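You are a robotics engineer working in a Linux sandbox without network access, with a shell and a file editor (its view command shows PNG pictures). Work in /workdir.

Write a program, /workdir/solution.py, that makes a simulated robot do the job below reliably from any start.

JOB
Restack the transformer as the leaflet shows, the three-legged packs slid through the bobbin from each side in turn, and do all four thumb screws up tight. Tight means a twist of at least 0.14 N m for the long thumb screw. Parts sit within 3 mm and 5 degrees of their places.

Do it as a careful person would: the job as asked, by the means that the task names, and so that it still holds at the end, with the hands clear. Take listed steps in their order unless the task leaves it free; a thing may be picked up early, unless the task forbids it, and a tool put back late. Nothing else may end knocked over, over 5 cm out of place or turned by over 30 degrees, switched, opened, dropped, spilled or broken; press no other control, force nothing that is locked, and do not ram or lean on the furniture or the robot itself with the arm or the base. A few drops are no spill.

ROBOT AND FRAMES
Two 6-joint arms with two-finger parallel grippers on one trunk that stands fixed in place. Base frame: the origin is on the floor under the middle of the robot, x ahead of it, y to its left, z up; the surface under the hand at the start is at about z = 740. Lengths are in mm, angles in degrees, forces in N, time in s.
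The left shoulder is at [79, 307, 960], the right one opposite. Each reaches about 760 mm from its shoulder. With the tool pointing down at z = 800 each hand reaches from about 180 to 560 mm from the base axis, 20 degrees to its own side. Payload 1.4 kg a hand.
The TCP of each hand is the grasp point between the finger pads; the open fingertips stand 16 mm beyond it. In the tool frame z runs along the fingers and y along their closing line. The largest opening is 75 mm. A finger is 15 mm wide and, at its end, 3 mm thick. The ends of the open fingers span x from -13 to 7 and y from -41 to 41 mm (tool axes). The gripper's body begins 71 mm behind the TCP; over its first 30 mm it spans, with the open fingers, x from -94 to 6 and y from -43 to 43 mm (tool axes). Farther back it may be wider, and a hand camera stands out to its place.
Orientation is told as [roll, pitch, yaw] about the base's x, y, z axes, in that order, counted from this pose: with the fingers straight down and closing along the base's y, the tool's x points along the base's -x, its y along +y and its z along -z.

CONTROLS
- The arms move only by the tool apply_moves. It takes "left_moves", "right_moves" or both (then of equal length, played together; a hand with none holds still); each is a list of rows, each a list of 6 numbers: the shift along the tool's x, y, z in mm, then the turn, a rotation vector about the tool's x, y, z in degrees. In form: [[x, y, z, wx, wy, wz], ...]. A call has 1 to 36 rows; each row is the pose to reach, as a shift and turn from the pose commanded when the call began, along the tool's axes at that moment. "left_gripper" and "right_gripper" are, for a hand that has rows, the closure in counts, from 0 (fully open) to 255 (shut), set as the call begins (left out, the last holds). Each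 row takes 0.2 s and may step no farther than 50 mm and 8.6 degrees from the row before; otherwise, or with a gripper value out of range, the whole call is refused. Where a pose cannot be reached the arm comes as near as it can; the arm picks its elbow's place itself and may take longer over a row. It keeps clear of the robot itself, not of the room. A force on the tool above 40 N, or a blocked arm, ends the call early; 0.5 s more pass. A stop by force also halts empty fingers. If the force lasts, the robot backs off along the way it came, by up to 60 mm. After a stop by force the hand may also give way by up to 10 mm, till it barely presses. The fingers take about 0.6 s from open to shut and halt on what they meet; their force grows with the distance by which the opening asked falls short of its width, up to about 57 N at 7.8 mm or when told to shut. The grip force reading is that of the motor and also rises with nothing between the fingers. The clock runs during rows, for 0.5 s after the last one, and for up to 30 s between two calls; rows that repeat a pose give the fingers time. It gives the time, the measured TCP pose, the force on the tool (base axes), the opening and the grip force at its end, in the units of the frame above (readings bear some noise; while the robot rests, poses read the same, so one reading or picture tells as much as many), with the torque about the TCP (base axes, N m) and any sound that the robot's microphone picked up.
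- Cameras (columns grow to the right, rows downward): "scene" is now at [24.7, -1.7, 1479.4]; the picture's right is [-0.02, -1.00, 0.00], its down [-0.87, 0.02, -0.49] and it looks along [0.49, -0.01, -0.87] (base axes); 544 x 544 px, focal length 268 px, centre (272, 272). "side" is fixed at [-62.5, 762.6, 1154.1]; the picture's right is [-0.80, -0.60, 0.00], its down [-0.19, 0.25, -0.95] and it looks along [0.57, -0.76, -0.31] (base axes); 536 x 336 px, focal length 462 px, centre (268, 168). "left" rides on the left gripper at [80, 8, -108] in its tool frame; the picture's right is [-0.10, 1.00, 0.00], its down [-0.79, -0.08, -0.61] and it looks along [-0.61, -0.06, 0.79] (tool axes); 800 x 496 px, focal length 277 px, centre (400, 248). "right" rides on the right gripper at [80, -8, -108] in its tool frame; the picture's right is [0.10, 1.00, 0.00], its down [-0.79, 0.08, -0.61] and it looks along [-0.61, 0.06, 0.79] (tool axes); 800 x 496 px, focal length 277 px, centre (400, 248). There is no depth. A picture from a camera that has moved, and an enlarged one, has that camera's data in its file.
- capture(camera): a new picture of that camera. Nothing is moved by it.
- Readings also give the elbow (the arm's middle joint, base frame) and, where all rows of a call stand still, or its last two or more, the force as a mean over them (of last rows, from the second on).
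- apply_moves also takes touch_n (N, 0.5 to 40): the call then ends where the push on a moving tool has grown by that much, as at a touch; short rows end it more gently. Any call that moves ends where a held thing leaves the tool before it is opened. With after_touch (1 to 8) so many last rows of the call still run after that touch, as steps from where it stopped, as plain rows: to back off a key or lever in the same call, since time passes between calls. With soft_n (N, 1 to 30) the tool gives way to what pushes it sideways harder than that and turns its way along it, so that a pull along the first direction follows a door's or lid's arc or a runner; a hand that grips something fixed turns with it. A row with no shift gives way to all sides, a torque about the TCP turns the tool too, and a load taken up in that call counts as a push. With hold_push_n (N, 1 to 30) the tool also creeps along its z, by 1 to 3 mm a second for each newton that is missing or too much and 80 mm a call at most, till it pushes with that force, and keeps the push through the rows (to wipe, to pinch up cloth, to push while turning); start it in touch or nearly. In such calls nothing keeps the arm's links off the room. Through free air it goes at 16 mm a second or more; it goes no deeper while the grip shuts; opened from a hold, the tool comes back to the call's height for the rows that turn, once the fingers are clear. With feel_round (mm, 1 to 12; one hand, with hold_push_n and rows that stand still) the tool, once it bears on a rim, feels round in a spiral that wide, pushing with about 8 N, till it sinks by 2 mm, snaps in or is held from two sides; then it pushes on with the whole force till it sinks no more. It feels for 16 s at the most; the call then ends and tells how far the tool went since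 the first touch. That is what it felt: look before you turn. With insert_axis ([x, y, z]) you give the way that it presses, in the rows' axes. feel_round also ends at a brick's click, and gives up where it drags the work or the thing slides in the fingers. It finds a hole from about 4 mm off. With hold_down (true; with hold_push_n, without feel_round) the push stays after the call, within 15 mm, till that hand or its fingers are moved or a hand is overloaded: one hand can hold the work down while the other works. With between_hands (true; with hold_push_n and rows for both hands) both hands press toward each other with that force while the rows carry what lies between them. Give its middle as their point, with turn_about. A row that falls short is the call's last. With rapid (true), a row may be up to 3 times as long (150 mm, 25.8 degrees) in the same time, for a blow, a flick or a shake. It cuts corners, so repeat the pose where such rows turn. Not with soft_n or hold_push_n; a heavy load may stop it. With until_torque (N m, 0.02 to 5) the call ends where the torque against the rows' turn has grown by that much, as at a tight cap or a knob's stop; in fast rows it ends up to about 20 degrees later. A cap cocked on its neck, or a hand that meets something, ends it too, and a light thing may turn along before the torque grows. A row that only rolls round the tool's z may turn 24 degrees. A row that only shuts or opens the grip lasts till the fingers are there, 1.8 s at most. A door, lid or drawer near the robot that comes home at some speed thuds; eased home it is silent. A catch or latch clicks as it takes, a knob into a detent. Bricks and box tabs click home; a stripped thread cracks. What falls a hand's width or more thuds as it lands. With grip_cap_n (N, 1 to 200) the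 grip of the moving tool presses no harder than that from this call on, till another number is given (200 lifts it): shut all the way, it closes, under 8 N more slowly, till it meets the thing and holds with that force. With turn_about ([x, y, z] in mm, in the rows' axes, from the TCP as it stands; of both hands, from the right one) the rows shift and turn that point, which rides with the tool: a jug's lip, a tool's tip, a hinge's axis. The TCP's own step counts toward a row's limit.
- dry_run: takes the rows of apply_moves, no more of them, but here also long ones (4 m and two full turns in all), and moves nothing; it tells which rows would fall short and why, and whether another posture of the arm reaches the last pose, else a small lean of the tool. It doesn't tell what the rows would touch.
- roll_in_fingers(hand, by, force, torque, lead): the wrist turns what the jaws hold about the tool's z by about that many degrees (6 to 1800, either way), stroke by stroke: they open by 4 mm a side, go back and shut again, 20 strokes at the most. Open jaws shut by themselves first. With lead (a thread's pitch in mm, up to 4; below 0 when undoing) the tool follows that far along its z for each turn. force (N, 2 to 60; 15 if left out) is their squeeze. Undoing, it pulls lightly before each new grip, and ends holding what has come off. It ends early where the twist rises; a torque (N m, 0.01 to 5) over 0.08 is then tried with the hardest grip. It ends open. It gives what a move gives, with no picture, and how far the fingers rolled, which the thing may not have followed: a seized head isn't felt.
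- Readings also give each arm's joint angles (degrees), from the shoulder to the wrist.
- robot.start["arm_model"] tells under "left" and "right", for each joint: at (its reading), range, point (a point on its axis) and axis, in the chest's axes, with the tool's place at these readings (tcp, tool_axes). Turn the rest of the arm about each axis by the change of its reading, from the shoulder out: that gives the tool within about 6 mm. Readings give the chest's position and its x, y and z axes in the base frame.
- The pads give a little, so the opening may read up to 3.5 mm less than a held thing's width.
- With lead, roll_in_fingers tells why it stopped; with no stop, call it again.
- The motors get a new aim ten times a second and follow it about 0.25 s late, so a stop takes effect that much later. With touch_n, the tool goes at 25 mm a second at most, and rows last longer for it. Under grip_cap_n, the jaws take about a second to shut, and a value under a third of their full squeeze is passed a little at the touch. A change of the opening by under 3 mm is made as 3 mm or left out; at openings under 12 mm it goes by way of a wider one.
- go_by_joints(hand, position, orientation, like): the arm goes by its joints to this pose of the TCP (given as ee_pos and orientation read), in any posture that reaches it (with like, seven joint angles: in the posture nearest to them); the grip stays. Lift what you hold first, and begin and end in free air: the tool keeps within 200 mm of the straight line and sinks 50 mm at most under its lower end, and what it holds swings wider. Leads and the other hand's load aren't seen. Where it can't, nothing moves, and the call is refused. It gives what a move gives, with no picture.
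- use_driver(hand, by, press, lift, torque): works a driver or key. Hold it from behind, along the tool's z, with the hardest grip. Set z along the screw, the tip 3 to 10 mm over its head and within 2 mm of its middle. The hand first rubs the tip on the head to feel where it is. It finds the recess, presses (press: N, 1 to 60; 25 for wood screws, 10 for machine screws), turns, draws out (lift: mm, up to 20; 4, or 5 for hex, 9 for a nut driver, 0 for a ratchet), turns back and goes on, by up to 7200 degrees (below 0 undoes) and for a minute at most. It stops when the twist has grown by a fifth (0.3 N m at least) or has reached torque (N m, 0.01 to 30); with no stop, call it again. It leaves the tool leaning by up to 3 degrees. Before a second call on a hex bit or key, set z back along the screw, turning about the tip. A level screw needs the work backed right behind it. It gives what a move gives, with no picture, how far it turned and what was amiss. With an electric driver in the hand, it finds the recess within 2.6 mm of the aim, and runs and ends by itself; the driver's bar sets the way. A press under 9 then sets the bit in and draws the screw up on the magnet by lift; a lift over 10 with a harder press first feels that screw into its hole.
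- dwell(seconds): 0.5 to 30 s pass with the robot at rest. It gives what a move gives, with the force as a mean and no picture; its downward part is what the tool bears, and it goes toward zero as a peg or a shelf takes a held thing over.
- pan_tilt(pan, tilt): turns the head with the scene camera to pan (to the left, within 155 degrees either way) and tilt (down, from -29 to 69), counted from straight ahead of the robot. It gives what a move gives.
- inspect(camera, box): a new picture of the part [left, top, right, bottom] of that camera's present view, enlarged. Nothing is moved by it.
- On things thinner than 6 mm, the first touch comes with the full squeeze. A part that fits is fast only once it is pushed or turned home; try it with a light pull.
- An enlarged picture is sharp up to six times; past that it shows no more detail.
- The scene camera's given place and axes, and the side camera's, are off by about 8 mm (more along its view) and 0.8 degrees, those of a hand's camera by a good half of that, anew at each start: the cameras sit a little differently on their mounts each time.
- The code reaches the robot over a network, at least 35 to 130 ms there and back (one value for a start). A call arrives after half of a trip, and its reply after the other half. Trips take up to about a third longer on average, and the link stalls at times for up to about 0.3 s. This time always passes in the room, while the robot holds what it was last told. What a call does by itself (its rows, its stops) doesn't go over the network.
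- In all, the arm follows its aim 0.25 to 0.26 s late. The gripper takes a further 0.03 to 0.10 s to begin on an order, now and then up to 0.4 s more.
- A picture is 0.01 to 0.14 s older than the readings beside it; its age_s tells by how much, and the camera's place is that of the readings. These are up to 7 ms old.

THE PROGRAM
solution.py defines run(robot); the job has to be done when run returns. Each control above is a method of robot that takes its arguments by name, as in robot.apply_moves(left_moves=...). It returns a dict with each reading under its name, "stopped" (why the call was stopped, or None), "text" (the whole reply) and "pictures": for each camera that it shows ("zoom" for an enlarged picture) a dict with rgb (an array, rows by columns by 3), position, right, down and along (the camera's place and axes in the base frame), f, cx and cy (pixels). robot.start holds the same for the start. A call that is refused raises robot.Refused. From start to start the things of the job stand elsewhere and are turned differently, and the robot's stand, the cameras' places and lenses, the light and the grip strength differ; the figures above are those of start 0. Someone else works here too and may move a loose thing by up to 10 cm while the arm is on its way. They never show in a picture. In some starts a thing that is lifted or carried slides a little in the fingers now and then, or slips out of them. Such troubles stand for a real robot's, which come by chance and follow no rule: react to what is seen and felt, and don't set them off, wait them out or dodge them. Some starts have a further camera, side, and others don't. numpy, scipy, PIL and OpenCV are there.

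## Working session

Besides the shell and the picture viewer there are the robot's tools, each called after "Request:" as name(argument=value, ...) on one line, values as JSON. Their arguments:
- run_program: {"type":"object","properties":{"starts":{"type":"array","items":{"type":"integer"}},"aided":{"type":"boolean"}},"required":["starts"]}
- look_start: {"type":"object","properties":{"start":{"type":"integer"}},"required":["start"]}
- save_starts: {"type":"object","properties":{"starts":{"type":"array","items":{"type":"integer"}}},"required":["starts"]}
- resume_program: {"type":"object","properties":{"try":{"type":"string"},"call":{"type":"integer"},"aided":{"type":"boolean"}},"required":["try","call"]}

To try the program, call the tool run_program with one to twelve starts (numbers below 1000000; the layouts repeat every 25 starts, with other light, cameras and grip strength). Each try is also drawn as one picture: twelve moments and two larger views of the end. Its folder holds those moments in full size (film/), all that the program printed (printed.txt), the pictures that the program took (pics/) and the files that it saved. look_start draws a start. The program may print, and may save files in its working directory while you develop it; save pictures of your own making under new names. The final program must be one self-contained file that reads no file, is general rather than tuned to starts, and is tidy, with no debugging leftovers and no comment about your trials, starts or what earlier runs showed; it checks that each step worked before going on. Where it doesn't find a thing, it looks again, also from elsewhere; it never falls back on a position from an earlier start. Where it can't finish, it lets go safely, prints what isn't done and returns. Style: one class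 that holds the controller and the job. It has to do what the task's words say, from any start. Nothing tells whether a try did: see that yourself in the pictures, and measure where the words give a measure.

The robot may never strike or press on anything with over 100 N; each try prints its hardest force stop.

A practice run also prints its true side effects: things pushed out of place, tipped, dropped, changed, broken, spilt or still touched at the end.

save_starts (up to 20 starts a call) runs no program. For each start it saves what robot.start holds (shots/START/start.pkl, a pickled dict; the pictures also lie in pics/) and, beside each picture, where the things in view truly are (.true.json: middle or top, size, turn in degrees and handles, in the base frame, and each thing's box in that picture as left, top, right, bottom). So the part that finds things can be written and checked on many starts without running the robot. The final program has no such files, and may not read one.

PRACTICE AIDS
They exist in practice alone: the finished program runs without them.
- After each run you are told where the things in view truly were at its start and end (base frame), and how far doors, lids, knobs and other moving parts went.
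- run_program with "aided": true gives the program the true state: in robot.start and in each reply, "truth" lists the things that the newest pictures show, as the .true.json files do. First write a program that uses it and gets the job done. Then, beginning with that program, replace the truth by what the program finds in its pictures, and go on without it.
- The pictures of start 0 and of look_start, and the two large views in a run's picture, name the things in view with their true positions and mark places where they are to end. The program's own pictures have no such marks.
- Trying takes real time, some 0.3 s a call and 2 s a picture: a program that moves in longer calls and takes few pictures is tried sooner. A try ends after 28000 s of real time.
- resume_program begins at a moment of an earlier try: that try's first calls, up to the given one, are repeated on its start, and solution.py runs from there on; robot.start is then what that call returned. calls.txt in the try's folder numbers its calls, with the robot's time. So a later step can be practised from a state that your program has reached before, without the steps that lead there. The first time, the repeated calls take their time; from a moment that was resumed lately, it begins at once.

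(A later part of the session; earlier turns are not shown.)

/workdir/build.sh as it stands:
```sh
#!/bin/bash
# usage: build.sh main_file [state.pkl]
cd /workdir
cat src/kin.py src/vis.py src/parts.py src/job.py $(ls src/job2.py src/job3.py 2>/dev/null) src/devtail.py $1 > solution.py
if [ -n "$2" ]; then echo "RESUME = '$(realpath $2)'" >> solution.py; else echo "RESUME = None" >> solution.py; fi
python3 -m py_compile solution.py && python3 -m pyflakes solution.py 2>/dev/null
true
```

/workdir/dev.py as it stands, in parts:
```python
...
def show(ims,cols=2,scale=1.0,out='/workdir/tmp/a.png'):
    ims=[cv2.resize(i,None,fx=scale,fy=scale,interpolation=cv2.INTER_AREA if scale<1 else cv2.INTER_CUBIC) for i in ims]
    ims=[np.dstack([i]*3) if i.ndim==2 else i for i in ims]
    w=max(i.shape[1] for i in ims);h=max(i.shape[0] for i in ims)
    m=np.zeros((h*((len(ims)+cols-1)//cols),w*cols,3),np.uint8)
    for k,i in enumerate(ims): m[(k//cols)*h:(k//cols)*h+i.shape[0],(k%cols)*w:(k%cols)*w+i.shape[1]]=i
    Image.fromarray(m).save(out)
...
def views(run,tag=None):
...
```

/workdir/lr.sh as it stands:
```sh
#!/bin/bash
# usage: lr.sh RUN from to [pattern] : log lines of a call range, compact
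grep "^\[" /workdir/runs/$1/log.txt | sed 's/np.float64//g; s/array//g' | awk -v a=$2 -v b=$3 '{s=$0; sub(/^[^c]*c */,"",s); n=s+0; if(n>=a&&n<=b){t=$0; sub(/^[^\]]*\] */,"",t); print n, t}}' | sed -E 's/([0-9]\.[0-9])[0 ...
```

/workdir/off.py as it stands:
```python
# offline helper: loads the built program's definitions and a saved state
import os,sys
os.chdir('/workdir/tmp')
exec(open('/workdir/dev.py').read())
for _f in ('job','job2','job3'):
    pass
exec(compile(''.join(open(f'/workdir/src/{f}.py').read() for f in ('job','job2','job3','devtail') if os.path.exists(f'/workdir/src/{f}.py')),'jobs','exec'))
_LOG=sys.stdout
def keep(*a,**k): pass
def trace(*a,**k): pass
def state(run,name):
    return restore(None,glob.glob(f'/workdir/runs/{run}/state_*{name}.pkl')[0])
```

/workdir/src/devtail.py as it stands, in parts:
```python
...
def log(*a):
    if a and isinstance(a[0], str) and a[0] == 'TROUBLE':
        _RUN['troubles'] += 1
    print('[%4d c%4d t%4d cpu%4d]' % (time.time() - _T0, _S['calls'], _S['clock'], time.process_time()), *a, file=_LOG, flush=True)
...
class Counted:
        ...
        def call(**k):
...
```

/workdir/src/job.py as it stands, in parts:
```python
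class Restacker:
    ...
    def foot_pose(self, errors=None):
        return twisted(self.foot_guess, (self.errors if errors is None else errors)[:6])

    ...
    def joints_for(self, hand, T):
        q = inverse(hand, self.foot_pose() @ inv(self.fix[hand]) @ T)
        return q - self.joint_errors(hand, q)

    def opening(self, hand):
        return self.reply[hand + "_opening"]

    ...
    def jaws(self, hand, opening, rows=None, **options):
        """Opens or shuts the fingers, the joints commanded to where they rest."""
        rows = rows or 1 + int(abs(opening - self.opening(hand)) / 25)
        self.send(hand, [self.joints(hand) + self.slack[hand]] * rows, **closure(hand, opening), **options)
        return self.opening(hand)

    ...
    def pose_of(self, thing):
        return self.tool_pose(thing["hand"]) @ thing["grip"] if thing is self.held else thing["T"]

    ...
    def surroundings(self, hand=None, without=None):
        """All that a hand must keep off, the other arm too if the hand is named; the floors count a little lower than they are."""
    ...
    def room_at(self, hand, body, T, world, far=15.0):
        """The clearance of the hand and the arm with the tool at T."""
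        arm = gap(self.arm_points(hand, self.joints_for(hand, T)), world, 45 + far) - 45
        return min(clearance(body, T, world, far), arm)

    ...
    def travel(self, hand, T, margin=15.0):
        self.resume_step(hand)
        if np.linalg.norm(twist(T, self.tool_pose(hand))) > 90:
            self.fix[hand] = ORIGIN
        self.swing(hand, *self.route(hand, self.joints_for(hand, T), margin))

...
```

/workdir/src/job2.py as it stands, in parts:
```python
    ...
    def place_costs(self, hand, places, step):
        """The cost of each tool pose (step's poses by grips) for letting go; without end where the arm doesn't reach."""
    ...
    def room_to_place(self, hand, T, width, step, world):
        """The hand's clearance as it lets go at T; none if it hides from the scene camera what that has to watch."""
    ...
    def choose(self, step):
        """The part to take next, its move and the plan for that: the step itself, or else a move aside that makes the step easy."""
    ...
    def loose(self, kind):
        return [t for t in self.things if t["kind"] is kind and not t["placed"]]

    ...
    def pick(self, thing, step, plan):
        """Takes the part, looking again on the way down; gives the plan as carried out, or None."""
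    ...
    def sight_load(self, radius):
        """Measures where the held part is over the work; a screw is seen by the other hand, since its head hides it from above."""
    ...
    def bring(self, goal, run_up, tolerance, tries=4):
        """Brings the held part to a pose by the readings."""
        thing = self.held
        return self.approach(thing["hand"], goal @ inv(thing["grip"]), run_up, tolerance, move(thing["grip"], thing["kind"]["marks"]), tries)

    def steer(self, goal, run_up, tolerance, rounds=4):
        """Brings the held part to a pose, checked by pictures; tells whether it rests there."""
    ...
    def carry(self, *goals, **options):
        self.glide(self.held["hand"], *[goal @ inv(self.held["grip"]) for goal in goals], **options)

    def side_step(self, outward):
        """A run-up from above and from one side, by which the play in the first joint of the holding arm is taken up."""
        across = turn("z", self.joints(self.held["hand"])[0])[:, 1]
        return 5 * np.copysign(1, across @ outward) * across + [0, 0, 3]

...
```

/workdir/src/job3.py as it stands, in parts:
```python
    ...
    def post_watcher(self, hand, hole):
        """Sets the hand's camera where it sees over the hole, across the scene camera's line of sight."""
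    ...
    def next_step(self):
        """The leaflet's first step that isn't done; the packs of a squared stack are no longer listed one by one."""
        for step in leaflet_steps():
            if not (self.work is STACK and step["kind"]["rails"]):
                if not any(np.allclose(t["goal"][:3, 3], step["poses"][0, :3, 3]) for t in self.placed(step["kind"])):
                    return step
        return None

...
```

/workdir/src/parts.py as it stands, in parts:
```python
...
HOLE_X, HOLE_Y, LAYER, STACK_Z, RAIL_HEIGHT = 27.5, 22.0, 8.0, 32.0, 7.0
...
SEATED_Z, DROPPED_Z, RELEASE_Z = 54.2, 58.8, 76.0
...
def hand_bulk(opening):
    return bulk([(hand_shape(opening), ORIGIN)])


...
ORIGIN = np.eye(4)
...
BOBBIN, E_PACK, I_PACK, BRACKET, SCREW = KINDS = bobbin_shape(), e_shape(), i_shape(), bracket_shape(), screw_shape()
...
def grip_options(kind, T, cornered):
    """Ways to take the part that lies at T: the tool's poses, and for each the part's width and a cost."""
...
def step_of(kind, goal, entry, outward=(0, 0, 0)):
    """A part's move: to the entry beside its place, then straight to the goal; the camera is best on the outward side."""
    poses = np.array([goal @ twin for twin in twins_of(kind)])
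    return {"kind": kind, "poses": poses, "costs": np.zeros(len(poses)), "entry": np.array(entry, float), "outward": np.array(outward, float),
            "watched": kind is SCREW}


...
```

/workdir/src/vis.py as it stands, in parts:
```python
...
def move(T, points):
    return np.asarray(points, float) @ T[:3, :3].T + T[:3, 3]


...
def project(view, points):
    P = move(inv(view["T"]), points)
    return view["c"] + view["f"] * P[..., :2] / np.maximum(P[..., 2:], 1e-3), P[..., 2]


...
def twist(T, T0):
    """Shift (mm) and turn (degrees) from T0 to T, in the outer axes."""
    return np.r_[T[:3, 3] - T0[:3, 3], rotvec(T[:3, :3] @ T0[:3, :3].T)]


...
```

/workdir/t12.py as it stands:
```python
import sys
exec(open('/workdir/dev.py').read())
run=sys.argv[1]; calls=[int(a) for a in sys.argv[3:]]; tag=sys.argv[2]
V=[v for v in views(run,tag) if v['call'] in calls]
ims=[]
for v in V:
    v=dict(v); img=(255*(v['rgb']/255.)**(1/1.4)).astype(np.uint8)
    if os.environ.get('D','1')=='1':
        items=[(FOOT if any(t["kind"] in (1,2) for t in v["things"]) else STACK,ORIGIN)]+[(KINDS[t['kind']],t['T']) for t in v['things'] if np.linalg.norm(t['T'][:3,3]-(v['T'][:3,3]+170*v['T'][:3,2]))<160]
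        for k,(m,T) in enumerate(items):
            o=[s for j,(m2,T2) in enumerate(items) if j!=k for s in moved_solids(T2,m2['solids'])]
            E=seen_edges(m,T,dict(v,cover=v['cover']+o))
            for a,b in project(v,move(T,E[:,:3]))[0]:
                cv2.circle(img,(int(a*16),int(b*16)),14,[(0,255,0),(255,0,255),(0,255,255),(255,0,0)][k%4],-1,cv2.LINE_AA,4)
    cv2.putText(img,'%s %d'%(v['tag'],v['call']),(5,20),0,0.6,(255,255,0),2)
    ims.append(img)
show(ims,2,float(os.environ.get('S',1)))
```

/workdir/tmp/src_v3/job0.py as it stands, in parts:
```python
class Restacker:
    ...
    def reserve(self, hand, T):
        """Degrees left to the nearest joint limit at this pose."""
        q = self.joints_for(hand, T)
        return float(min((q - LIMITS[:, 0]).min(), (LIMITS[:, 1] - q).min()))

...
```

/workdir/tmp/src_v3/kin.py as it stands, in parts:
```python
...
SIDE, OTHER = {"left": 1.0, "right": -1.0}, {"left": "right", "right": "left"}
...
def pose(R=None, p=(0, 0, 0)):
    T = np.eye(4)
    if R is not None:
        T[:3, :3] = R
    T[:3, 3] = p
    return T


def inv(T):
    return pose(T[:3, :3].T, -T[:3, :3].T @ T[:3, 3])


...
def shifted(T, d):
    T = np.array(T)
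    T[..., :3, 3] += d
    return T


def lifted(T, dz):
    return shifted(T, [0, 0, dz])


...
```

```bash
cd /workdir; W=110 ./lr.sh 031_start2 434 674 "lower|placed|TROUB|STEP|CHECK" | cut -c1-80
```

```text
434 placed bracket 0.4 141 [0.6 0.5 0.1]
434 CHECKPOINT p13
434 STEP thumb screw right 0.4 [-155.6 -330.0 -10.5 40.4 63.0 -56.8] [-6. 30. 11
448 placed bracket 0.5 295 [1.0 0.8 0.2]
451 placed bracket 0.5 295 [0.5 0.9 -0.0]
454 placed bracket 0.5 292 [0.6 0.9 -0.0]
457 placed bracket 0.5 294 [0.5 0.9 0. ]
462 placed bracket 0.5 292 [0.6 0.9 -0.0]
465 placed bracket 0.5 292 [0.6 0.9 -0.0]
467 lower (0.7, 0) 16.9 12.5 [26.8 -22.3 28.4]
468 lower (0.7, 0) 12.5 9.0 [27.3 -22.7 25.0]
469 lower (0.7, 0) 9.0 6.8 [27.2 -21.9 22.8]
470 lower (0.7, 0) 6.8 5.6 [28.7 -21.6 21.5]
472 placed bracket 0.4 279 [-0.2 0.4 -0.7]
476 CHECKPOINT p14
476 STEP thumb screw right 1.3 [-22.0 -273.9 -12.1 -45.4 75.0 50.9 ] [13. 63. 58
491 placed bracket 0.4 278 [-0.4 0.4 0.2]
494 placed bracket 0.4 257 [-0.5 0.5 0.1]
498 placed bracket 0.4 255 [-0.5 0.4 0.2]
500 lower (0.7, 0) 16.1 12.6 [-29.0 21.8 28.6]
501 lower (0.7, 0) 12.6 10.5 [-28.3 21.8 26.4]
502 lower (0.7, 0) 10.5 8.4 [-27.8 22.1 24.4]
503 lower (0.7, 0) 8.4 6.1 [-28.0 22. 22.1]
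504 lower (0.7, 0) 6.1 3.4 [-27.0 21.2 19.3]
506 placed bracket 0.4 262 [-0.5 0.3 0.2]
510 CHECKPOINT p15
510 STEP thumb screw right 5.4 [40.1 -298.3 -14.1 26.8 76.8 -31.8] [-3. 66. 51. 
518 STEP thumb screw right 4.5 [38.6 -297.3 -10.8 27.1 77.3 -31.9] [-3. 65. 53. 
531 placed bracket 0.5 281 [-0.3 0.2 1.0]
535 placed bracket 0.5 276 [-0.3 0.0 0.9]
538 placed bracket 0.5 279 [-0.3 0.1 1.0]
541 placed bracket 0.5 275 [-0.3 0.0 0.7]
543 lower (0.7, 0) 15.9 12.3 [27.2 21.6 28.2]
544 lower (0.7, 0) 12.3 7.4 [27.0 20.9 23.4]
545 lower (0.7, 0) 7.4 4.4 [26.8 21.7 20.4]
546 lower (0.7, 0) 4.4 -0.2 [26.7 21.6 15.7]
548 placed bracket 0.4 269 [-0.2 0.0 0.7]
552 CHECKPOINT p16
572 STEP thumb screw right 1.3 [-124.9 -90.3 -11.8 9.7 75.7 12.3 ] [30. 59. 65. 
585 placed bracket 0.2 236 [-0.4 -0.7 -0.0]
589 placed bracket 0.2 206 [-0.4 0.8 -0.0]
592 placed bracket 0.2 190 [-0.5 -0.9 0.4]
595 placed bracket 0.2 180 [2.6 -2.9 0.0]
598 placed bracket 0.2 189 [-0.5 -0.9 0.3]
601 placed bracket 0.2 188 [-0.5 0.8 0.1]
605 placed bracket 0.2 186 [-0.6 0.9 0.6]
609 placed bracket 0.2 183 [2.7 -2.9 -0.5]
614 placed bracket 0.2 191 [-0.5 -0.9 0.6 ]
618 placed bracket 0.2 168 [0.6 -3.6 0.6]
621 placed bracket 0.2 204 [-0.5 0.9 0.4]
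625 placed bracket 0.2 167 [2.5 -3.2 0.1]
631 placed bracket 0.2 167 [2.7 -3.1 0.1 ]
637 placed bracket 0.2 190 [-0.4 -0.8 0.5]
643 placed bracket 0.2 187 [-0.4 1.9 -1. ]
646 placed bracket 0.2 187 [-0.4 -0.9 0.4]
651 placed bracket 0.3 195 [-0.5 1.2 0.6]
654 placed bracket 0.2 196 [-0.5 1.0 0.8]
657 placed bracket 0.2 157 [2.5 -3.1 1.2 ]
663 placed bracket 0.2 188 [-1.3 0.9 1.3]
665 lower (0.7, 0) 15.8 11.0 [-29.0 -23.3 26.9]
666 lower (0.7, 0) 11.0 6.6 [-28.7 -22.2 22.6]
667 lower (0.7, 0) 6.6 4.4 [-27.4 -22.0 20.3]
668 lower (0.7, 0) 4.4 0.6 [-27.4 -22.8 16.6]
670 placed bracket 0.2 151 [0.5 -3.6 1.6]
674 CHECKPOINT p17
```

```bash
cd /workdir; cat > t43.py <<'EOF'
import sys
exec(open('/workdir/dev.py').read())
# usage: run:tag:call[:index] ...   crops round the work
ims=[]
for a in sys.argv[1:]:
    p=a.split(':'); V=[v for v in views(p[0],p[1]) if v['call']==int(p[2])]
    if len(p)>3: V=[V[int(p[3])]]
    for v in V:
        c=np.array([float(x) for x in os.environ.get('C','0,0,35').split(',')]); r=float(os.environ.get('R',70))
        uv,d=project(v,c); h=r*v['f']/d
        M=np.array([[200/h,0,200-uv[0]*200/h],[0,200/h,200-uv[1]*200/h]])
        img=cv2.warpAffine((255*(v['rgb']/255.)**(1/1.4)).astype(np.uint8),M,(400,400),flags=cv2.INTER_CUBIC)
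        cv2.putText(img,'%s %s %d'%(p[0][4:],v['tag'],v['call']),(5,20),0,0.55,(255,255,0),2)
        ims.append(img)
show(ims,int(os.environ.get('N',4)))
EOF
python3 t43.py 031_start2:left:476 031_start2:work:491 031_start0:left:504 031_start3:left:615
```

```text
(no output)
```

View /workdir/tmp/a.png

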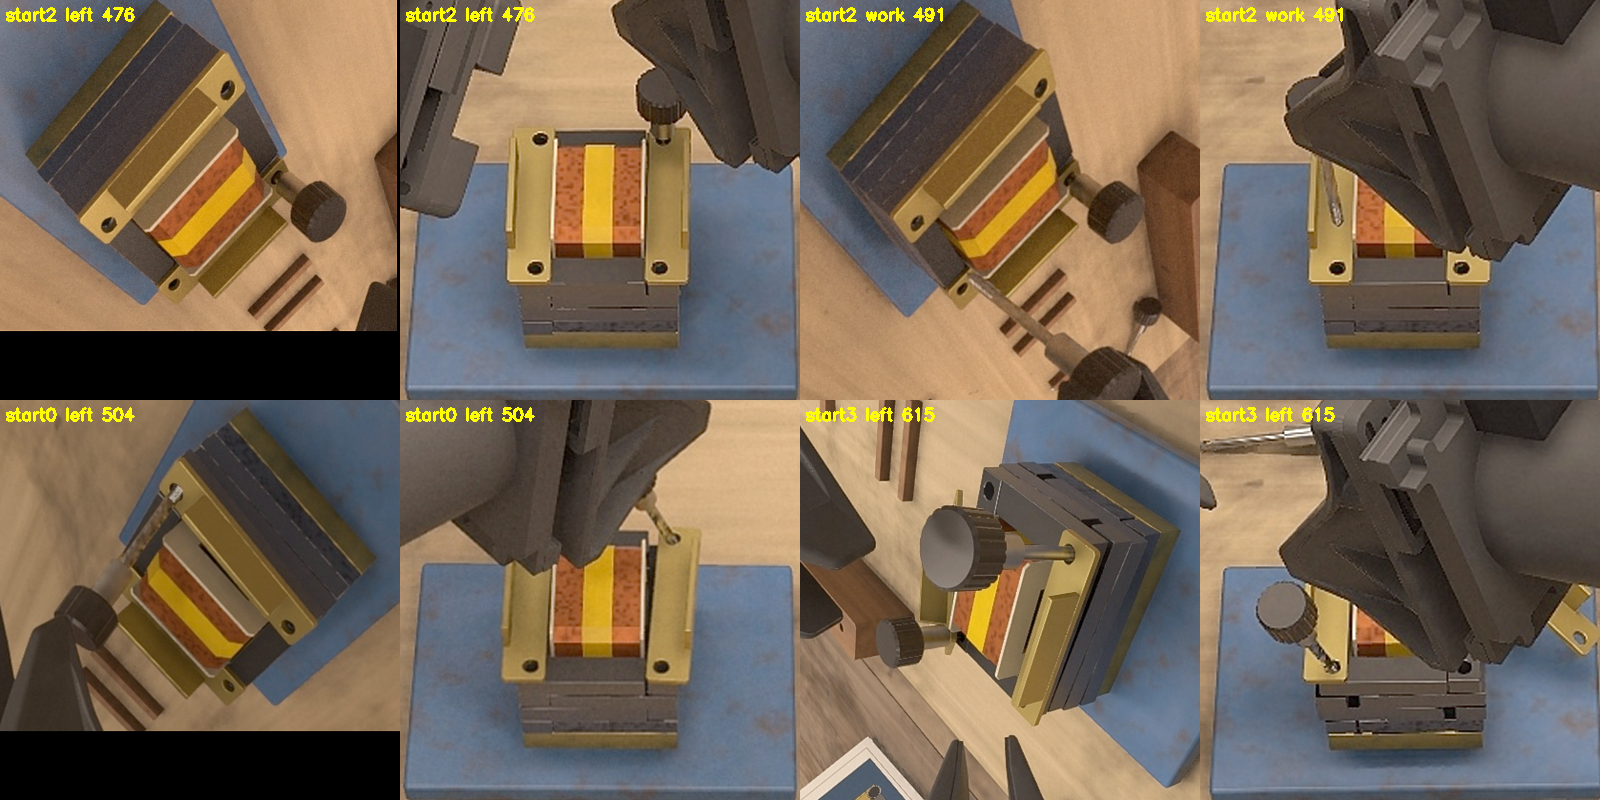

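```bash
cd /workdir; python3 t43.py 031_start2:work:498 031_start2:left:510 031_start2:work:531 031_start2:left:552
```

```text
(no output)
```

View /workdir/tmp/a.png

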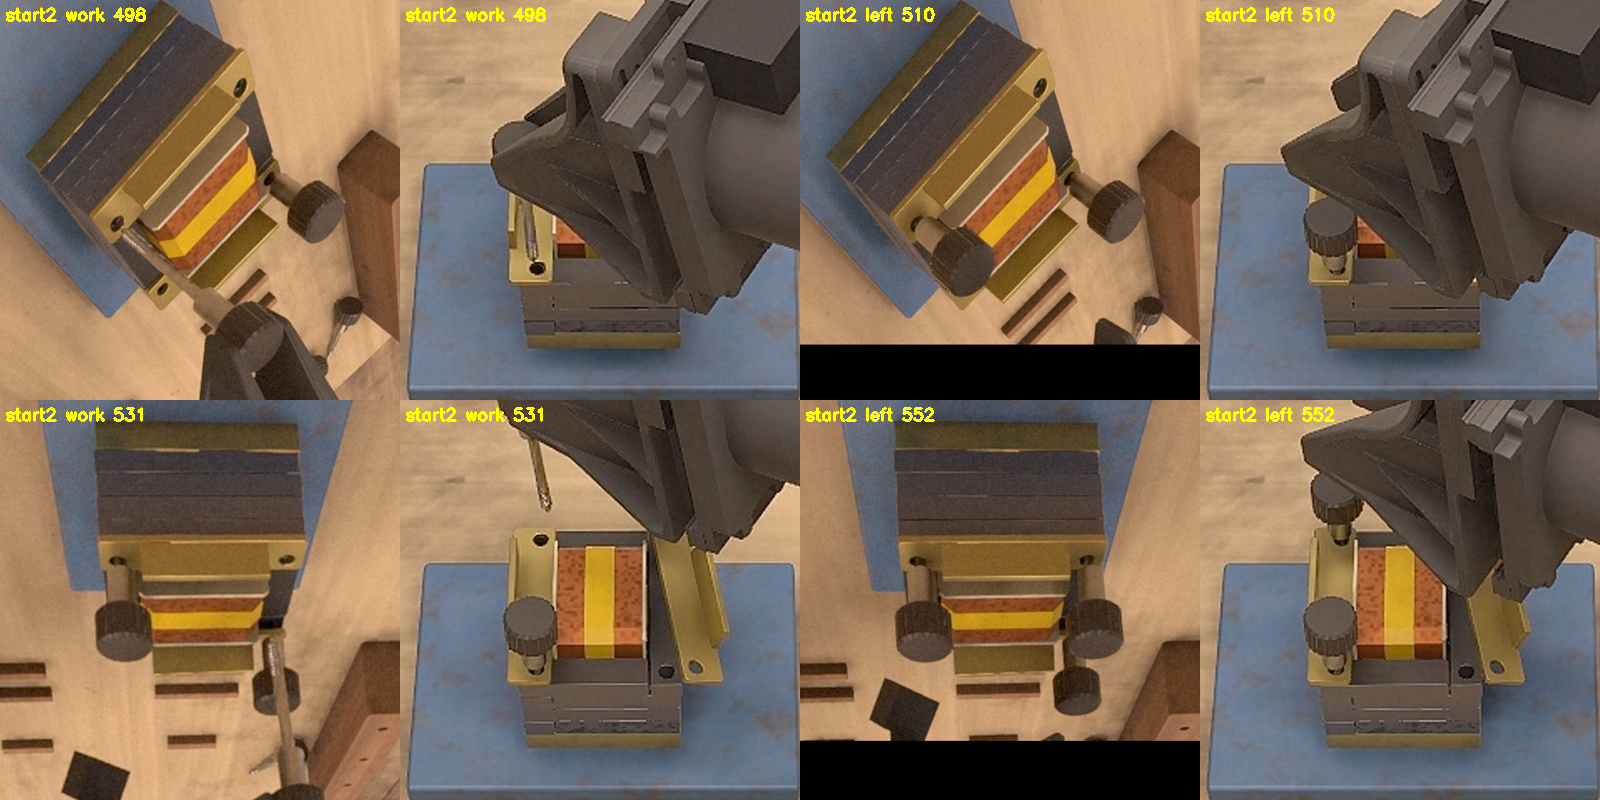

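```bash
cd /workdir; for n in 0 2 3 5 11; do W=330 ./lr.sh 031_start$n 0 2000 "squeezed" | sed "s/', '/|/g; s/ t0//g; s/stra/I/g; s/thre/E/g"; W=60 ./lr.sh 031_start$n 0 2000 "placed (str|thr)" | awk '{printf "%s%s,%s,%s ", substr($3,1,1), $(NF-2),$(NF-1),$NF}'; echo; done; ./lr.sh 031_start2 240 256 "at |TROUB|grip"; ./lr.sh 031_start3 295 335 "at |TROUB"
```

```text
337 squeezed 55.0 22.0 ['woun 0 0 17 y90|I 0 22 4 y-90|E 0 -5 4 y-90|I 0 -22 28 y-91|E 0 5 12 y90|I 0 22 20 y-90|E 0 -5 20 y-90|I 0 -22 12 y-90|E 0 5 28 y90|tran 0 0 -11 y-90']
s[-0.5,-0.7,-0.0] t[-0.0,0.5,0.1] s[1.8,1.2,-0.0] s[0.3,1.2,0.2] t[-0.9,-1.0,0.0] s[-0.4,-0.2,-0.4] t[0.0,0.6,-0.0] s[-1.1,0.6,-0.0] s[0.1,0.3,-0.7] t[-0.2,0.1,-0.1] 
361 squeezed 54.8 22.2 ['woun 0 0 17 y-90|I 0 22 20 y90|E 0 -5 4 y-90|I 0 -22 12 y-90|E 0 5 12 y90|I -1 22 4 y90|E 0 -5 20 y-90|I 0 -22 28 y-90|E 0 6 28 y90|tran 0 0 -11 y-90']
s[-0.9,-0.8,-0.1] t[-0.6,0.1,0.0] s[-0.2,-0.6,0.0] t[0.0,-0.,0.4] s[-1.4,-0.8,0.0] s[-0.5,0.4,0.7] t[0.1,1.8,-0.1] s[-0.2,2.0,0.2] t[0.0,0.5,0.4] 
474 squeezed 54.9 22.5 ['woun 0 1 17 y90|I -1 23 20 y-90|E 0 -5 4 y-90|I 0 -21 28 y-90|E 0 6 12 y90|I 0 23 4 y-90|E 0 -5 20 y-90|I 0 -21 12 y-90|E 0 6 28 y90|tran 0 1 -11 y-90']
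s[0.0,-1.1,0.0] t-1.3,-0.5,] s[-1.5,0.4,0.0] s[0.8,1.6,0.2] t[-0.0,-0.6,-0.0] s[-0.7,-1.0,-0.0] t[-0.4,0.1,0.0] s[-0.3,0.4,0.8] t[-0.4,-0.2,0.3] 
286 squeezed 54.9 21.1 []
s[0.1,-0.3,0.0] t[0.0,0.2,-0.0] s[-0.5,1.0,0.0] t[0.2,0.2,-0.0] s-0.0,0.3,] t[-0.8,0.3,0.4] s[0.1,1.2,0.3] t[0.3,0.6,0.3] 
300 squeezed 54.9 23.0 []
s[-0.9,-0.7,-0.0] t[0.2,0.1,0.1] s[-0.5,1.6,0.9] t[0.0,0.8,-0.0] s[-0.7,-0.9,0.1] t[-0.0,0.7,-0.4] s[0.1,1.8,0.0] t[-0.6,0.1,-0.0] 
240 grip 0.6 225 [-0.2 0. 0.2 0.0 -0.0 -0.1]
242 grip 0.8 102 [4.5 -0. 3.1 0.1 15.2 0.0]
245 grip 0.7 102 [-0.0 -0. 0.0 0.0 0.0 -0.0]
245 at [-2.3 0.4 -0.3 -0.2 0.1 0.1 ] [2.3 0.5 0.4] []
248 grip 0.7 102 [-0.1 0. 0.1 0. 0.0 -0.0]
248 at [0.0 0.0 0.0 -0. -0.0 0.3] [0.1 0.2 0.0] []
250 grip 0.7 102 [-0.0 0.0 0.1 0.0 -0.0 -0. ]
250 at [0.2 -0.9 -1.6 -0.3 0.3 -0.2] [0.3 1.0 1.9] []
252 grip 0.7 102 [-0.0 -0. 0.1 -0. -0.0 -0.0]
252 at [0.5 -0.1 -0.2 -0.0 -0.1 -0.0] [0.6 0.2 0.2] []
254 grip 0.7 102 [-0.1 0. 0.1 -0.0 0. 0.0]
254 at [0.5 -0.8 0.4 -0.2 0.2 -0.0] [0.5 0.8 0.6] []
255 at [-0.2 -1.9 -2.2 -0.7 0.2 -0.2] [0.3 2.0 2.6] []
255 TROUBLE a three-legged pack sticks in the bobbin ['woun 0 1 17 y-90 t1', 'stra 0 23 20 y90 t0', 'thre 0 -5 4 y-90 t0', 'stra 0
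298 at [2.1 2.2 1.4 0.2 -0.2 -0.0] [2.2 2.2 1.6] []
301 at [-0.2 1.1 -0.3 0.2 -0.0 0.0] [0.2 1.2 0.4] []
303 at [0.9 -0.5 -1.6 -0.2 0.0 0.0] [0.9 0.5 1.7] []
308 at [0.6 -0.1 1.1 0.1 -0.0 -0.0] [0.6 0.1 1.2] []
310 at [1.0 0.2 0.4 0.0 -0.0 0.0] [1.0 0.2 0.4] []
312 at [0.6 0.8 0.5 0.1 -0.2 0.1 ] [0.6 0.8 0.7] []
314 at [-1.8 -1.5 -1.4 -0.5 0.5 -0.2] [1.9 1.6 1.8] []
319 at [1.1 -0.3 0.7 0.0 0.0 0.0] [1.1 0.3 0.7] []
324 at [-0.1 0.8 0.7 0.1 -0.0 0.2] [0.2 0.9 0.7] []
326 at [0.6 -1.2 -0.0 0.0 -0.0 0.1] [0.6 1.2 0.0] []
328 at [-0.7 -0.4 -1.5 -0.2 0.5 -0.3] [0.9 0.6 1.8] []
331 at [-0.4 0.8 0.5 0.0 0.1 0.0] [0.4 0.8 0.6] []
333 at [-0.2 -0. 0.5 -0.0 0.0 0.0] [0.2 0.0 0.5] []
334 at [-1.1 -2.3 -2.8 -0.7 0.4 -0.2] [1.2 2.4 3.3] []
334 TROUBLE a three-legged pack sticks in the bobbin ['woun 0 1 17 y90 t1', 'stra -1 23 20 y-90 t0', 'thre 0 -6 4 y-90 t0', 'stra 
```

```bash
cd /workdir; S=0.8 python3 t12.py 031_start2 work 242 248; python3 - <<'EOF'
exec(open('/workdir/dev.py').read())
for v in views('031_start2','work'):
    if v['call'] in (242,248): print([(t['name'][:5],t['centre'],t.get('tilt')) for t in v['truth'] if 'three' in t['name']])
EOF
```

```text
[('three', [509.0, 25.0, 778.0], 0), ('three', [510.0, 35.0, 786.0], 0), ('three', [507.0, -17.0, 813.0], 1), ('three', [520.0, 195.0, 763.0], 0)]
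[('three', [509.0, 25.0, 778.0], 0), ('three', [510.0, 35.0, 786.0], 0), ('three', [510.0, -11.0, 801.0], 15), ('three', [520.0, 195.0, 763.0], 0)]
```

View /workdir/tmp/a.png

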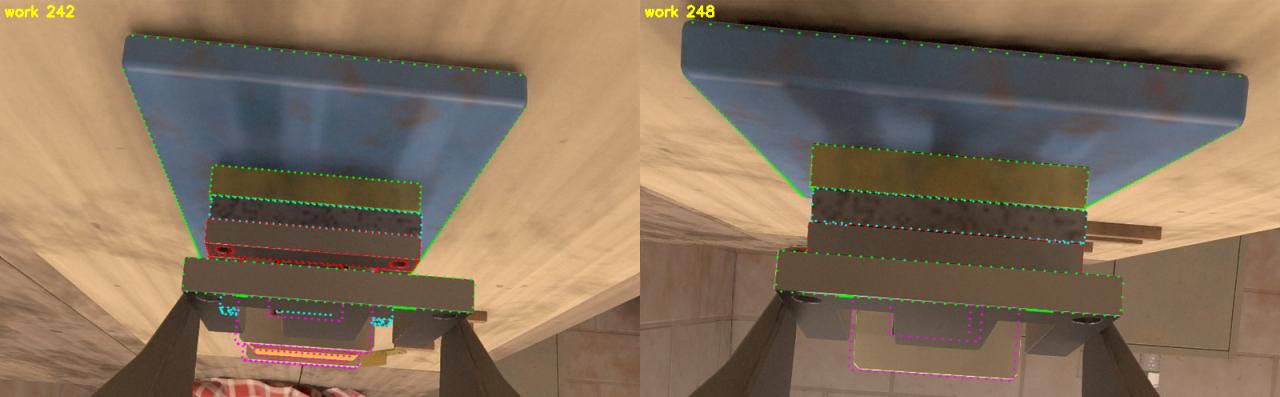

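```bash
cd /workdir; cat > t44.py <<'EOF'
exec(open('/workdir/off.py').read())
for run,name in (('031_start9','p2'),('031_start10','p8'),('031_start0','p8')):
    job=state(run,name); step=job.next_step()
    print(run, job.foot_pose()[:3,3])
    for t in job.things: 
        if not t['placed']: print('  ',t['kind']['name'],twist(t['T'],ORIGIN).round(1))
    for t in job.loose(step['kind']):
        picks,widths,costs=grip_options(t['kind'],t['T'],False); world=job.surroundings(without=t)
        for hand in SIDE:
            q=job.joints_for(hand,picks); able=reserve(q)>4
            pc=job.place_costs(hand,step['poses'][:,None]@(inv(t['T'])@picks),step)
            rooms=[job.room_at(hand,hand_bulk(72),P,world,6) for P in picks[able]]
            rp=[job.room_to_place(hand,step['poses'][g]@inv(t['T'])@picks[i],66,step,world) for g,i in np.argwhere(np.isfinite(pc)) if able[i]]
            print(t['T'][:2,3].round(),hand,able.sum(),np.isfinite(pc[:,able]).sum(),np.round(max(rooms,default=-99),1),np.round(max(rp,default=-99),1))
EOF
python3 t44.py
```

```text
031_start9 [413.89 129.07 775.02]
   three-legged pack [  10.  -165.7  -11.3    0.8    0.4 -179.9]
   three-legged pack [ -94.2 -166.   -13.2    0.8    0.7 -179.9]
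   three-legged pack [ 10.9 166.5 -12.8  -0.5  -0.4  -0.3]
   three-legged pack [-93.8 168.1 -12.7  -1.1  -0.5  -0.6]
   straight pack [-94.6 255.8 -11.9  -6.3   0.2   0.1]
   straight pack [ 10.8 255.9 -12.   -4.6   0.4   0.3]
   straight pack [   9.8 -255.4  -11.    -0.8   -0.3    0.2]
   straight pack [ -95.4 -255.3  -10.2   -0.    -0.1    0.1]
   bracket [ -64.4  367.3  -21.     0.2   -0.2 -120. ]
   bracket [ 101.1 -389.1  -23.5    4.8  -15.3   55.1]
   thumb screw [-162.7 -219.8  -12.6 -115.5   10.9  127.4]
   thumb screw [ -47.6 -324.7  -13.9 -116.     9.2  128.5]
   thumb screw [34.2 22.4 -0.1  3.5 81.4 -4.4]
[-95. 256.] left 18 30 6 -2.1
[-95. 256.] right 0 0 -99 -99
[ 11. 256.] left 19 32 6 -2.0
[ 11. 256.] right 0 0 -99 -99
[  10. -255.] left 4 4 6 -3.1
[  10. -255.] right 17 4 6 -2.6
[ -95. -255.] left 6 7 6 -1.9
[ -95. -255.] right 15 3 6 -2.7
031_start10 [421.86 -62.91 771.98]
   three-legged pack [  9.6 165.7 -10.3   0.4  -0.2  -0. ]
   straight pack [-20.6 -64.2  -5.2 -88.9  -0.   -0. ]
   bracket [  -0.  -359.4  -21.5   -1.2    0.6    9.6]
   bracket [-99.1 413.  -24.6 -90.3  -6.8   6.6]
   thumb screw [132.6  87.1 -13.1 -91.9  21.8 128.3]
   thumb screw [ 142.8 -322.8  -13.    12.3   82.9  -13.6]
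   thumb screw [  76.5 -219.7  -13.1   68.4   59.4  -79.3]
[-21. -64.] left 5 0 2.9 -99
[-21. -64.] right 16 14 3.6 -0.1
031_start0 [510.31  24.11 773.04]
   three-legged pack [ 11.1 166.3 -12.6   0.1  -0.6  -0.2]
   straight pack [-22.  -65.4  -4.7 -88.1   1.3   1.3]
   bracket [  -2.1 -378.4  -21.5   -0.    -0.7  111.8]
   bracket [ 19.1 410.2 -27.1 -11.3  10.   80.9]
   thumb screw [ 139.8 -126.6  -13.4   83.6   29.7 -119.3]
   thumb screw [ 124.3  -50.3  -12.9   99.1   14.3 -133.9]
   thumb screw [  82.5 -226.7  -12.9  -58.5   66.9   66.6]
[-22. -65.] left 4 0 2.3 -99
[-22. -65.] right 8 2 3.1 0.1
```

```bash
cd /workdir; cat tl.py; for n in 0 2 3 5 9 10 11; do echo == $n; ./lr.sh 031_start$n 0 25 "found" | awk '{ $1="";$2=""; print}' | sed -E 's/three-legged pack/E/; s/straight pack/I/; s/thumb screw/S/; s/\.[0-9]+ (-?[0-9]+)\.[0-9]* (-?[0-9]+)\..*/ \1 \2]/' | grep -v " E \|bobbin" | tr '\n' ' '; echo; python3 tl.py $n | cut -c1-400; done; ./lr.sh 031_start10 252 266 | head -20
```

```text
import json,glob,sys,numpy as np
for n in sys.argv[1:]:
    T={}
    for f in glob.glob(f'/workdir/shots/{n}/pics/*.true.json'):
        for t in json.load(open(f))['things']: T[(t['name'],tuple(t['centre']))]=t
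    E=[t['centre'] for t in T.values() if 'core pack' in t['name']]
    F=np.array([min(e[0] for e in E)+95,(min(e[1] for e in E)+max(e[1] for e in E))/2,774])
    print(n,F[:2],len(E),'|',' '.join('%s(%d,%d,%d;t%s)'%(t['name'].split()[-1][:3],*(np.array(t['centre'])-F),t['tilt']) for t in sorted(T.values(),key=lambda t:t['name']) if any(w in t['name'] for w in ('screw','bracket','bobbin'))))
== 0
  I 0.8 [10 255 -12]   I 0.8 [-93 256 -12]   I 0.7 [10 -255 -11]   I 0.7 [-22 -65 -4]   bracket 0.8 [-2 -378 -21]   bracket 0.7 [19 410 -27]   S 0.6 [139 -126 -13]   S 0.6 [124 -50 -12]   S 0.5 [82 -226 -12] 
0 [510.  30.] 8 | bra(-4,-379,-15;t0) bra(16,410,-20;t13) scr(159,-111,-21;t69) scr(135,-189,-16;t83) scr(149,-43,-20;t72) scr(78,-253,-16;t83) bob(-107,38,5;t0)
== 2
  I 0.8 [10 255 -11]   I 0.8 [-94 255 -11]   I 0.7 [10 -255 -11]   I 0.7 [-95 -255 -9]   bracket 0.7 [-74 317 -20]   bracket 0.7 [6 -406 -25]   S 0.7 [40 -297 -12]   S 0.7 [-22. -273 -12 -45]   S 0.6 [-155 -330 -10]   S 0.6 [79 -265 -13] 
2 [510.  30.] 8 | bra(17,-409,-27;t0) bra(-72,316,-15;t0) scr(68,-290,-16;t83) scr(-34,-298,-16;t83) scr(-165,-306,-20;t74) scr(19,-281,-16;t83) bob(-90,85,5;t0)
== 3
  I 0.8 [10 255 -11]   I 0.7 [-95 -254 -9]   I 0.7 [10 -255 -11]   I 0.7 [-94 255 -11]   bracket 0.7 [-10 -366 -22]   bracket 0.7 [-95 353 -23]   S 0.8 [-17 -201 -13]   S 0.7 [40 -321 -12]   S 0.6 [116 29 -11]   S 0.5 [-113 167 -12] 
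3 [510.  30.] 8 | bra(-12,-364,-15;t0) bra(-94,353,-15;t0) scr(145,-295,-20;t99) scr(46,-294,-16;t83) scr(116,56,-16;t83) scr(0,-222,-16;t83) bob(-105,19,5;t0)
== 5
  I 0.8 [10 255 -12]   I 0.8 [9 -255 -11]   I 0.8 [-94 255 -12]   I 0.7 [-95 -255 -9]   bracket 0.8 [-110 -374 -22]   bracket 0.7 [-40 427 -34]   S 0.6 [165 -310 -24]   S 0.6 [161 -201 -25]   S 0.6 [108 -316 -12] 
5 [410. 130.] 8 | bra(-112,-375,-15;t0) bra(-40,424,-27;t0) scr(121,113,-16;t82) scr(83,-326,-16;t83) scr(144,-180,-20;t99) scr(145,-328,-20;t99) bob(33,108,5;t0)
== 9
  I 0.8 [-94 255 -11]   I 0.8 [10 255 -11]   I 0.8 [9 -255 -11]   I 0.8 [-95 -255 -10]   bracket 0.8 [-64 367 -21]   bracket 0.7 [101 -389 -23]   S 0.7 [-162 -219 -12]   S 0.6 [-47 -324 -13]   S 0.5 [34 22 -0] 
9 [410. 130.] 8 | bra(98,-386,-15;t0) bra(-62,366,-15;t0) scr(-21,-328,-16;t83) scr(-136,-225,-16;t83) bob(-102,3,5;t0)
== 10
  I 0.8 [-95 -255 -10]   I 0.8 [10 255 -11]   I 0.7 [10 -255 -12]   I 0.7 [-20 -64 -5]   bracket 0.8 [-0 -359 -21]   bracket 0.7 [-99 412 -24]   S 0.6 [131 85 -12]   S 0.6 [142 -322 -13]   S 0.5 [76 -219 -13] 
10 [410. -70.] 8 | bra(0,-357,-15;t0) bra(-100,419,-27;t90) scr(154,75,-21;t70) scr(117,-314,-16;t83) scr(89,-217,-13;t76) scr(80,-192,-16;t83) bob(97,20,5;t0)
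== 11
  I 0.8 [10 255 -11]   I 0.8 [-95 -255 -10]   I 0.7 [11 -255 -12]   I 0.7 [-94 255 -12]   bracket 0.8 [102 -363 -20]   bracket 0.6 [16 385 -21]   S 0.6 [-181 -286 -24]   S 0.6 [-20 -335 -12]   S 0.6 [160 -157 -23]   S 0.5 [84 -189 -12] 
11 [460. -20.] 8 | bra(105,-362,-15;t0) bra(21,389,-15;t0) scr(-163,-306,-20;t100) scr(74,-214,-16;t82) scr(163,-130,-28;t83) scr(-21,-308,-16;t83) bob(101,-22,5;t0)
252 work right 0.7 197 [0.6 0.3 0.9 0.1 -0.0 0.0]
252 TRUTH ['woun 0 1 17 y-90 t0', 'thre 0 -5 20 y-90 t0', 'thre 0 7 12 y90 t0']
252 placed three-legged pack 0.5 164 [0.2 0.2 0.0]
252 CHECKPOINT p8
252 options []
252 options []
252 options []
254 fixture 0.6 139 [-0.3 -0.3 -1.2 0. 0.0 -0.0]
254 look straight pack 0.4 70 [5.2 -10.2 -0.1 -0.0 0.0 -0.0]
254 TROUBLE no hand can take a straight pack ['woun 0 1 17 y-90 t0', 'stra -95 255 -11 y-90 t0', 'thre 0 -5 20 y-90 t0', 'stra 0 -
264 foot 0.6 204 [0.3 -0.3 -0.0 0. 0. -0.0]
264 refit three-legged pack 1.0 0.7 [-0.0 -0.0 0.1 -0.1 -0.0 -0.0]
264 refit straight pack 1.0 0.5 [-3.1 1.7 -0.3 -0.4 0.5 -0.0]
264 refit bracket 1.0 0.8 [-0.0 -0.0 -0.0 0.1 -0.7 0.5]
264 refit bracket 1.0 0.7 [0.0 0.1 -0.2 -0. -0.0 -0. ]
264 refit thumb screw 1.0 0.6 [-1.9 -3.2 -0.3 -0.7 -2.8 3.7]
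264 refit thumb screw 0.7 0.6 [-0.0 -0.0 -0.1 0.7 2.3 -0.7]
264 refit thumb screw 1.0 0.6 [0.8 -0.1 0.0 1.1 -0.2 -0.5]
264 options []
264 options []
```

```bash
cd /workdir; W=120 ./lr.sh 031_start5 394 403 "look|pick|grip|found|option"; W=120 ./lr.sh 031_start5 453 484 "look|pick|grip|found|option|ASIDE"; W=120 ./lr.sh 031_start5 587 603 "look|pick|grip|found|option|ASIDE|STOP"; C=150,-320,-20 R=60 python3 t43.py 031_start5:look:457 031_start5:look:459 031_start5:look:464 031_start5:look:466 2>&1 | tail -1; python3 - <<'EOF'
exec(open('/workdir/dev.py').read())
print([(v['tag'],v['call']) for v in views('031_start5') if 394<v['call']<500 and v['tag']!='work'])
EOF
```

```text
394 options []
394 options [(4.7), (7.2), (6.7)]
397 look thumb screw 0.5 142 [-7.3 -5.6 -2.1 -4.1 4.9 0.6 ]
399 look thumb screw 0.6 140 [-2.1 -1.4 -1.9 -1.0 1.4 0.4]
400 at pick [-0.1 0.5 -0.2 0.2 -0.1 0.1]
401 gripped 0.0 38.0
403 options []
403 options [(7.0), (7.2), (6.7)]
453 options []
453 options [(7.3), (7.7)]
453 ASIDE thumb screw right 5.3 [156.2 -318.0 -22.1 -36.4 96.6 30.2 ] [8. 56. 70. 32. 67. -26.] [60. 29. 133. -33. 92. -
457 look thumb screw 0.4 141 [-1.4 -2.8 -1.2 -1.1 1.2 0.6]
459 look thumb screw 0.5 141 [-2.3 -2.7 -0.4 -0.1 0.1 -0.1]
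460 options []
460 options [(6.6), (7.7)]
460 ASIDE thumb screw right 3.6 [152.5 -323.6 -16.3 -37.5 98.3 30.0] [13. 55. 71. 33. 83. -29.] [60. 30. 126. -21. 91. -
463 look thumb screw 0.5 142 [2.9 4.9 -0.1 0.3 -0.5 -0.5]
465 look thumb screw 0.4 142 [-0.0 1.2 -0.5 0.2 -0.2 -0.3 ]
469 at pick [-0.3 1.0 0.1 0.0 0.2 -0.0]
470 gripped 0.0 38.8
472 options []
472 options [(7.8), (7.7)]
472 ASIDE thumb screw right 6.7 [161.4 -201.3 -25.0 45.7 90.7 -39.3] [24. 61. 62. 26. 82. -11.] [63. 32. 116. -1. 103. -
474 look thumb screw 0.6 139 [-0.5 -2.8 -1.1 0.2 0.1 0.2]
477 look thumb screw 0.5 85 [-0.3 -3.6 -0.2 -0.3 -0.2 -0.6]
481 at pick [-0.3 0.8 0.7 0.3 -0.1 0.0]
482 gripped 0.0 40.9
484 options []
484 options [(7.8), (8.6)]
484 ASIDE thumb screw right 3.8 [155.4 -317.4 -16.9 -36.5 97.5 29.6] [14. 55. 69. 34. 83. -28.] [60. 30. 125. -18. 91. -
587 options []
587 options [(16.2)]
587 ASIDE thumb screw right 4.2 [154.1 -320.1 -19.1 -37.9 97.4 30.5] [7. 56. 71. 32. 67. -27.] [72. 35. 118. 2. 137. 62.
590 look thumb screw 0.6 141 [4.2 4.7 -3.0 0.9 -1.4 -1.5]
592 look thumb screw 0.5 141 [-0.3 0.5 -1.7 0.1 -0.2 -0.2]
594 at pick [-0.1 -0.3 -0.3 -0.0 -0.0 0.1]
595 gripped 16.3 53.4
597 grip 0.5 119 [-0.7 -0.2 0.4 0.0 -0.9 0.0]
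598 STOP None 0 degrees)
602 grip 0.6 119 [-0.4 0.2 0.7 -0.1 -0.2 -0.1]
603 STOP None 0 degrees)
[('look', 397), ('look', 399), ('look', 406), ('look', 408), ('look', 424), ('look', 426), ('left', 453), ('left', 453), ('look', 457), ('look', 459), ('look', 463), ('look', 465), ('look', 474), ('look', 477), ('screened', 479), ('look', 487), ('look', 489), ('look', 496), ('look', 498)]
```

```bash
cd /workdir; S=0.62 python3 t12.py 031_start5 look 397 399 465 477 590 592; python3 - <<'EOF'
exec(open('/workdir/dev.py').read())
for v in views('031_start5','look'):
    if v['call'] in (397,399,465,477,592):
        F=np.array([410,130,774.])
        print(v['call'],[(np.array(t['centre'])-F,t.get('tilt')) for t in v['truth'] if 'long' in t['name']],[move(t['T'],(0,0,-27)).round(1) for t in v['things'] if t['kind']==4 and t['T'][0,3]>140])
EOF
```

```text
397 [(array([121., 114., -16.]), 82), (array([  83., -326.,  -16.]), 83), (array([ 145., -180.,  -20.]), 100), (array([ 145., -328.,  -20.]), 99)] [array([ 138.5, -334.1,  -17. ]), array([ 145.6, -179.9,  -21. ])]
399 [(array([121., 114., -16.]), 82), (array([  83., -326.,  -16.]), 83), (array([ 145., -180.,  -20.]), 100), (array([ 145., -328.,  -20.]), 99)] [array([ 136.5, -335.6,  -16.8]), array([ 145.6, -179.9,  -21. ])]
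465 [(array([121., 114., -16.]), 82), (array([ 28., -22.,  32.]), 0), (array([ 145., -180.,  -20.]), 100), (array([ 145., -326.,  -20.]), 99)] [array([ 135.6, -334.9,  -11.1]), array([ 145.6, -179.9,  -21. ])]
477 [(array([121., 114., -16.]), 82), (array([ 28., -22.,  32.]), 0), (array([ 145., -180.,  -20.]), 100), (array([ 145., -326.,  -20.]), 99)] [array([ 135.6, -334.9,  -11.1]), array([ 144.9, -186.2,  -20.4])]
592 [(array([121., 114., -16.]), 82), (array([ 28., -22.,  32.]), 0), (array([-27.,  22.,  32.]), 0), (array([ 145., -326.,  -20.]), 99)] [array([ 138. , -332.2,  -16.9])]
```

View /workdir/tmp/a.png

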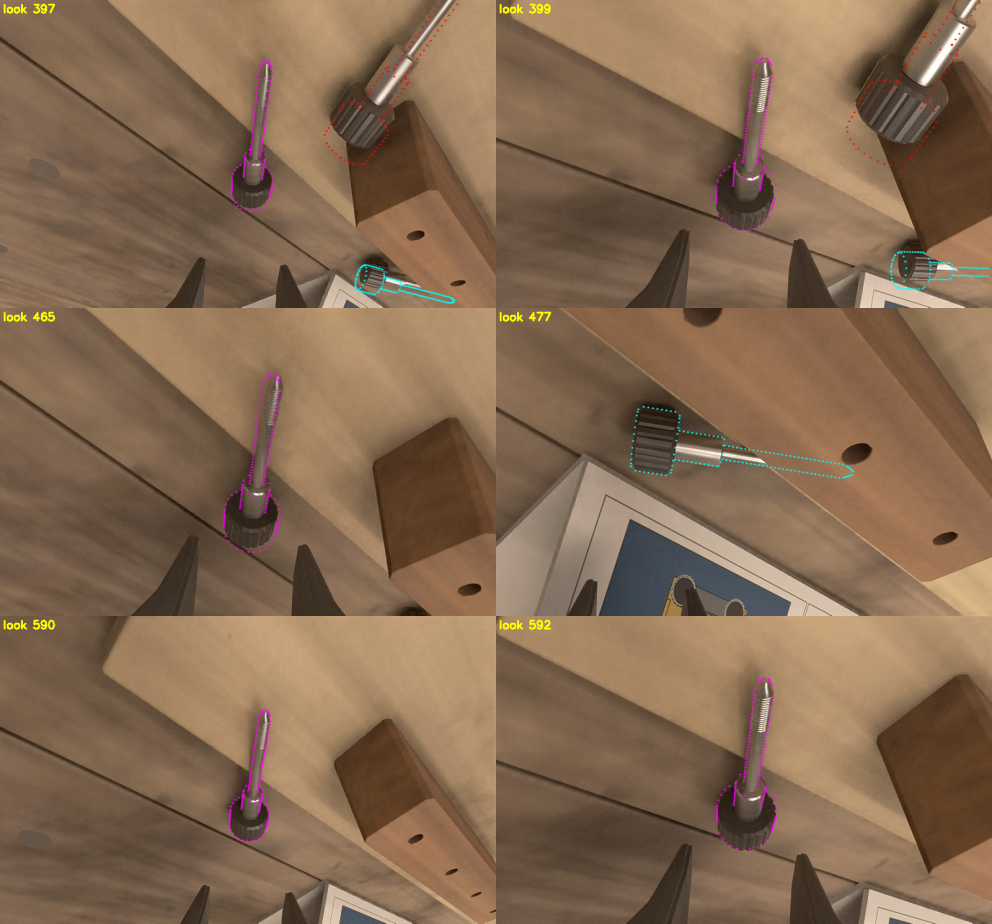

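```bash
cd /workdir; cp -r src tmp/src_v4; cat > exp/light.py <<'EOF'
def main(job):
    step = step_of(SCREW, pose(None, (-HOLE_X, -HOLE_Y, RELEASE_Z)), (0, 0, 21))
    thing, move_, plan = job.choose(step)
    log('STEP', move_ is step, plan['hand'])
    plan = job.pick(thing, move_, plan)
    goal, hand = plan['goal'], plan['hand']
    job.travel(hand, lifted(goal, 20) @ inv(thing["grip"]), 12)
    job.post_watcher(OTHER[hand], goal[:3, 3])
    job.sight_load(8)
    def note(tag):
        log(tag, job.opening(hand), job.reply[hand + '_grip_force'], 'tip by readings', move(job.pose_of(thing), (0, 0, -60)))
        job.sight_load(8)
    low = lifted(goal, -11.5)
    job.bring(lifted(low, 10), job.side_step((1, 0, 0)), 1.5)
    note('hard')
    for cap in (4, 2, 1):
        job.carry(lifted(low, 6), step=1.5, grip_cap_n=cap)
        note('cap %d' % cap)
        job.bring(lifted(low, 10), job.side_step((1, 0, 0)), 1.5, 2)
        note('moved')
    job.jaws(hand, 0, 3, grip_cap_n=2)
    note('cap 2 again')
    for dx, dy in ((1.2, 0), (0, -1.2), (-1.2, 0), (0, 8)):
        aim = shifted(low, (dx, dy, 0))
        job.steer(aim, job.side_step((1, 0, 0)), (0.6, 0.6, 1.5), 3)
        log('AIM', dx, dy)
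        start = job.pose_of(thing)
        for d in (5, 9):
            job.carry(lifted(start, -d), step=1.5)
            note('down %d' % d)
        job.carry(lifted(start, 3), step=2)
        note('up')
BUDGET, TROUBLES = 700, 3
EOF
./build.sh exp/light.py runs/031_start11/state_0045_p1.pkl
```

```text
(no output)
```

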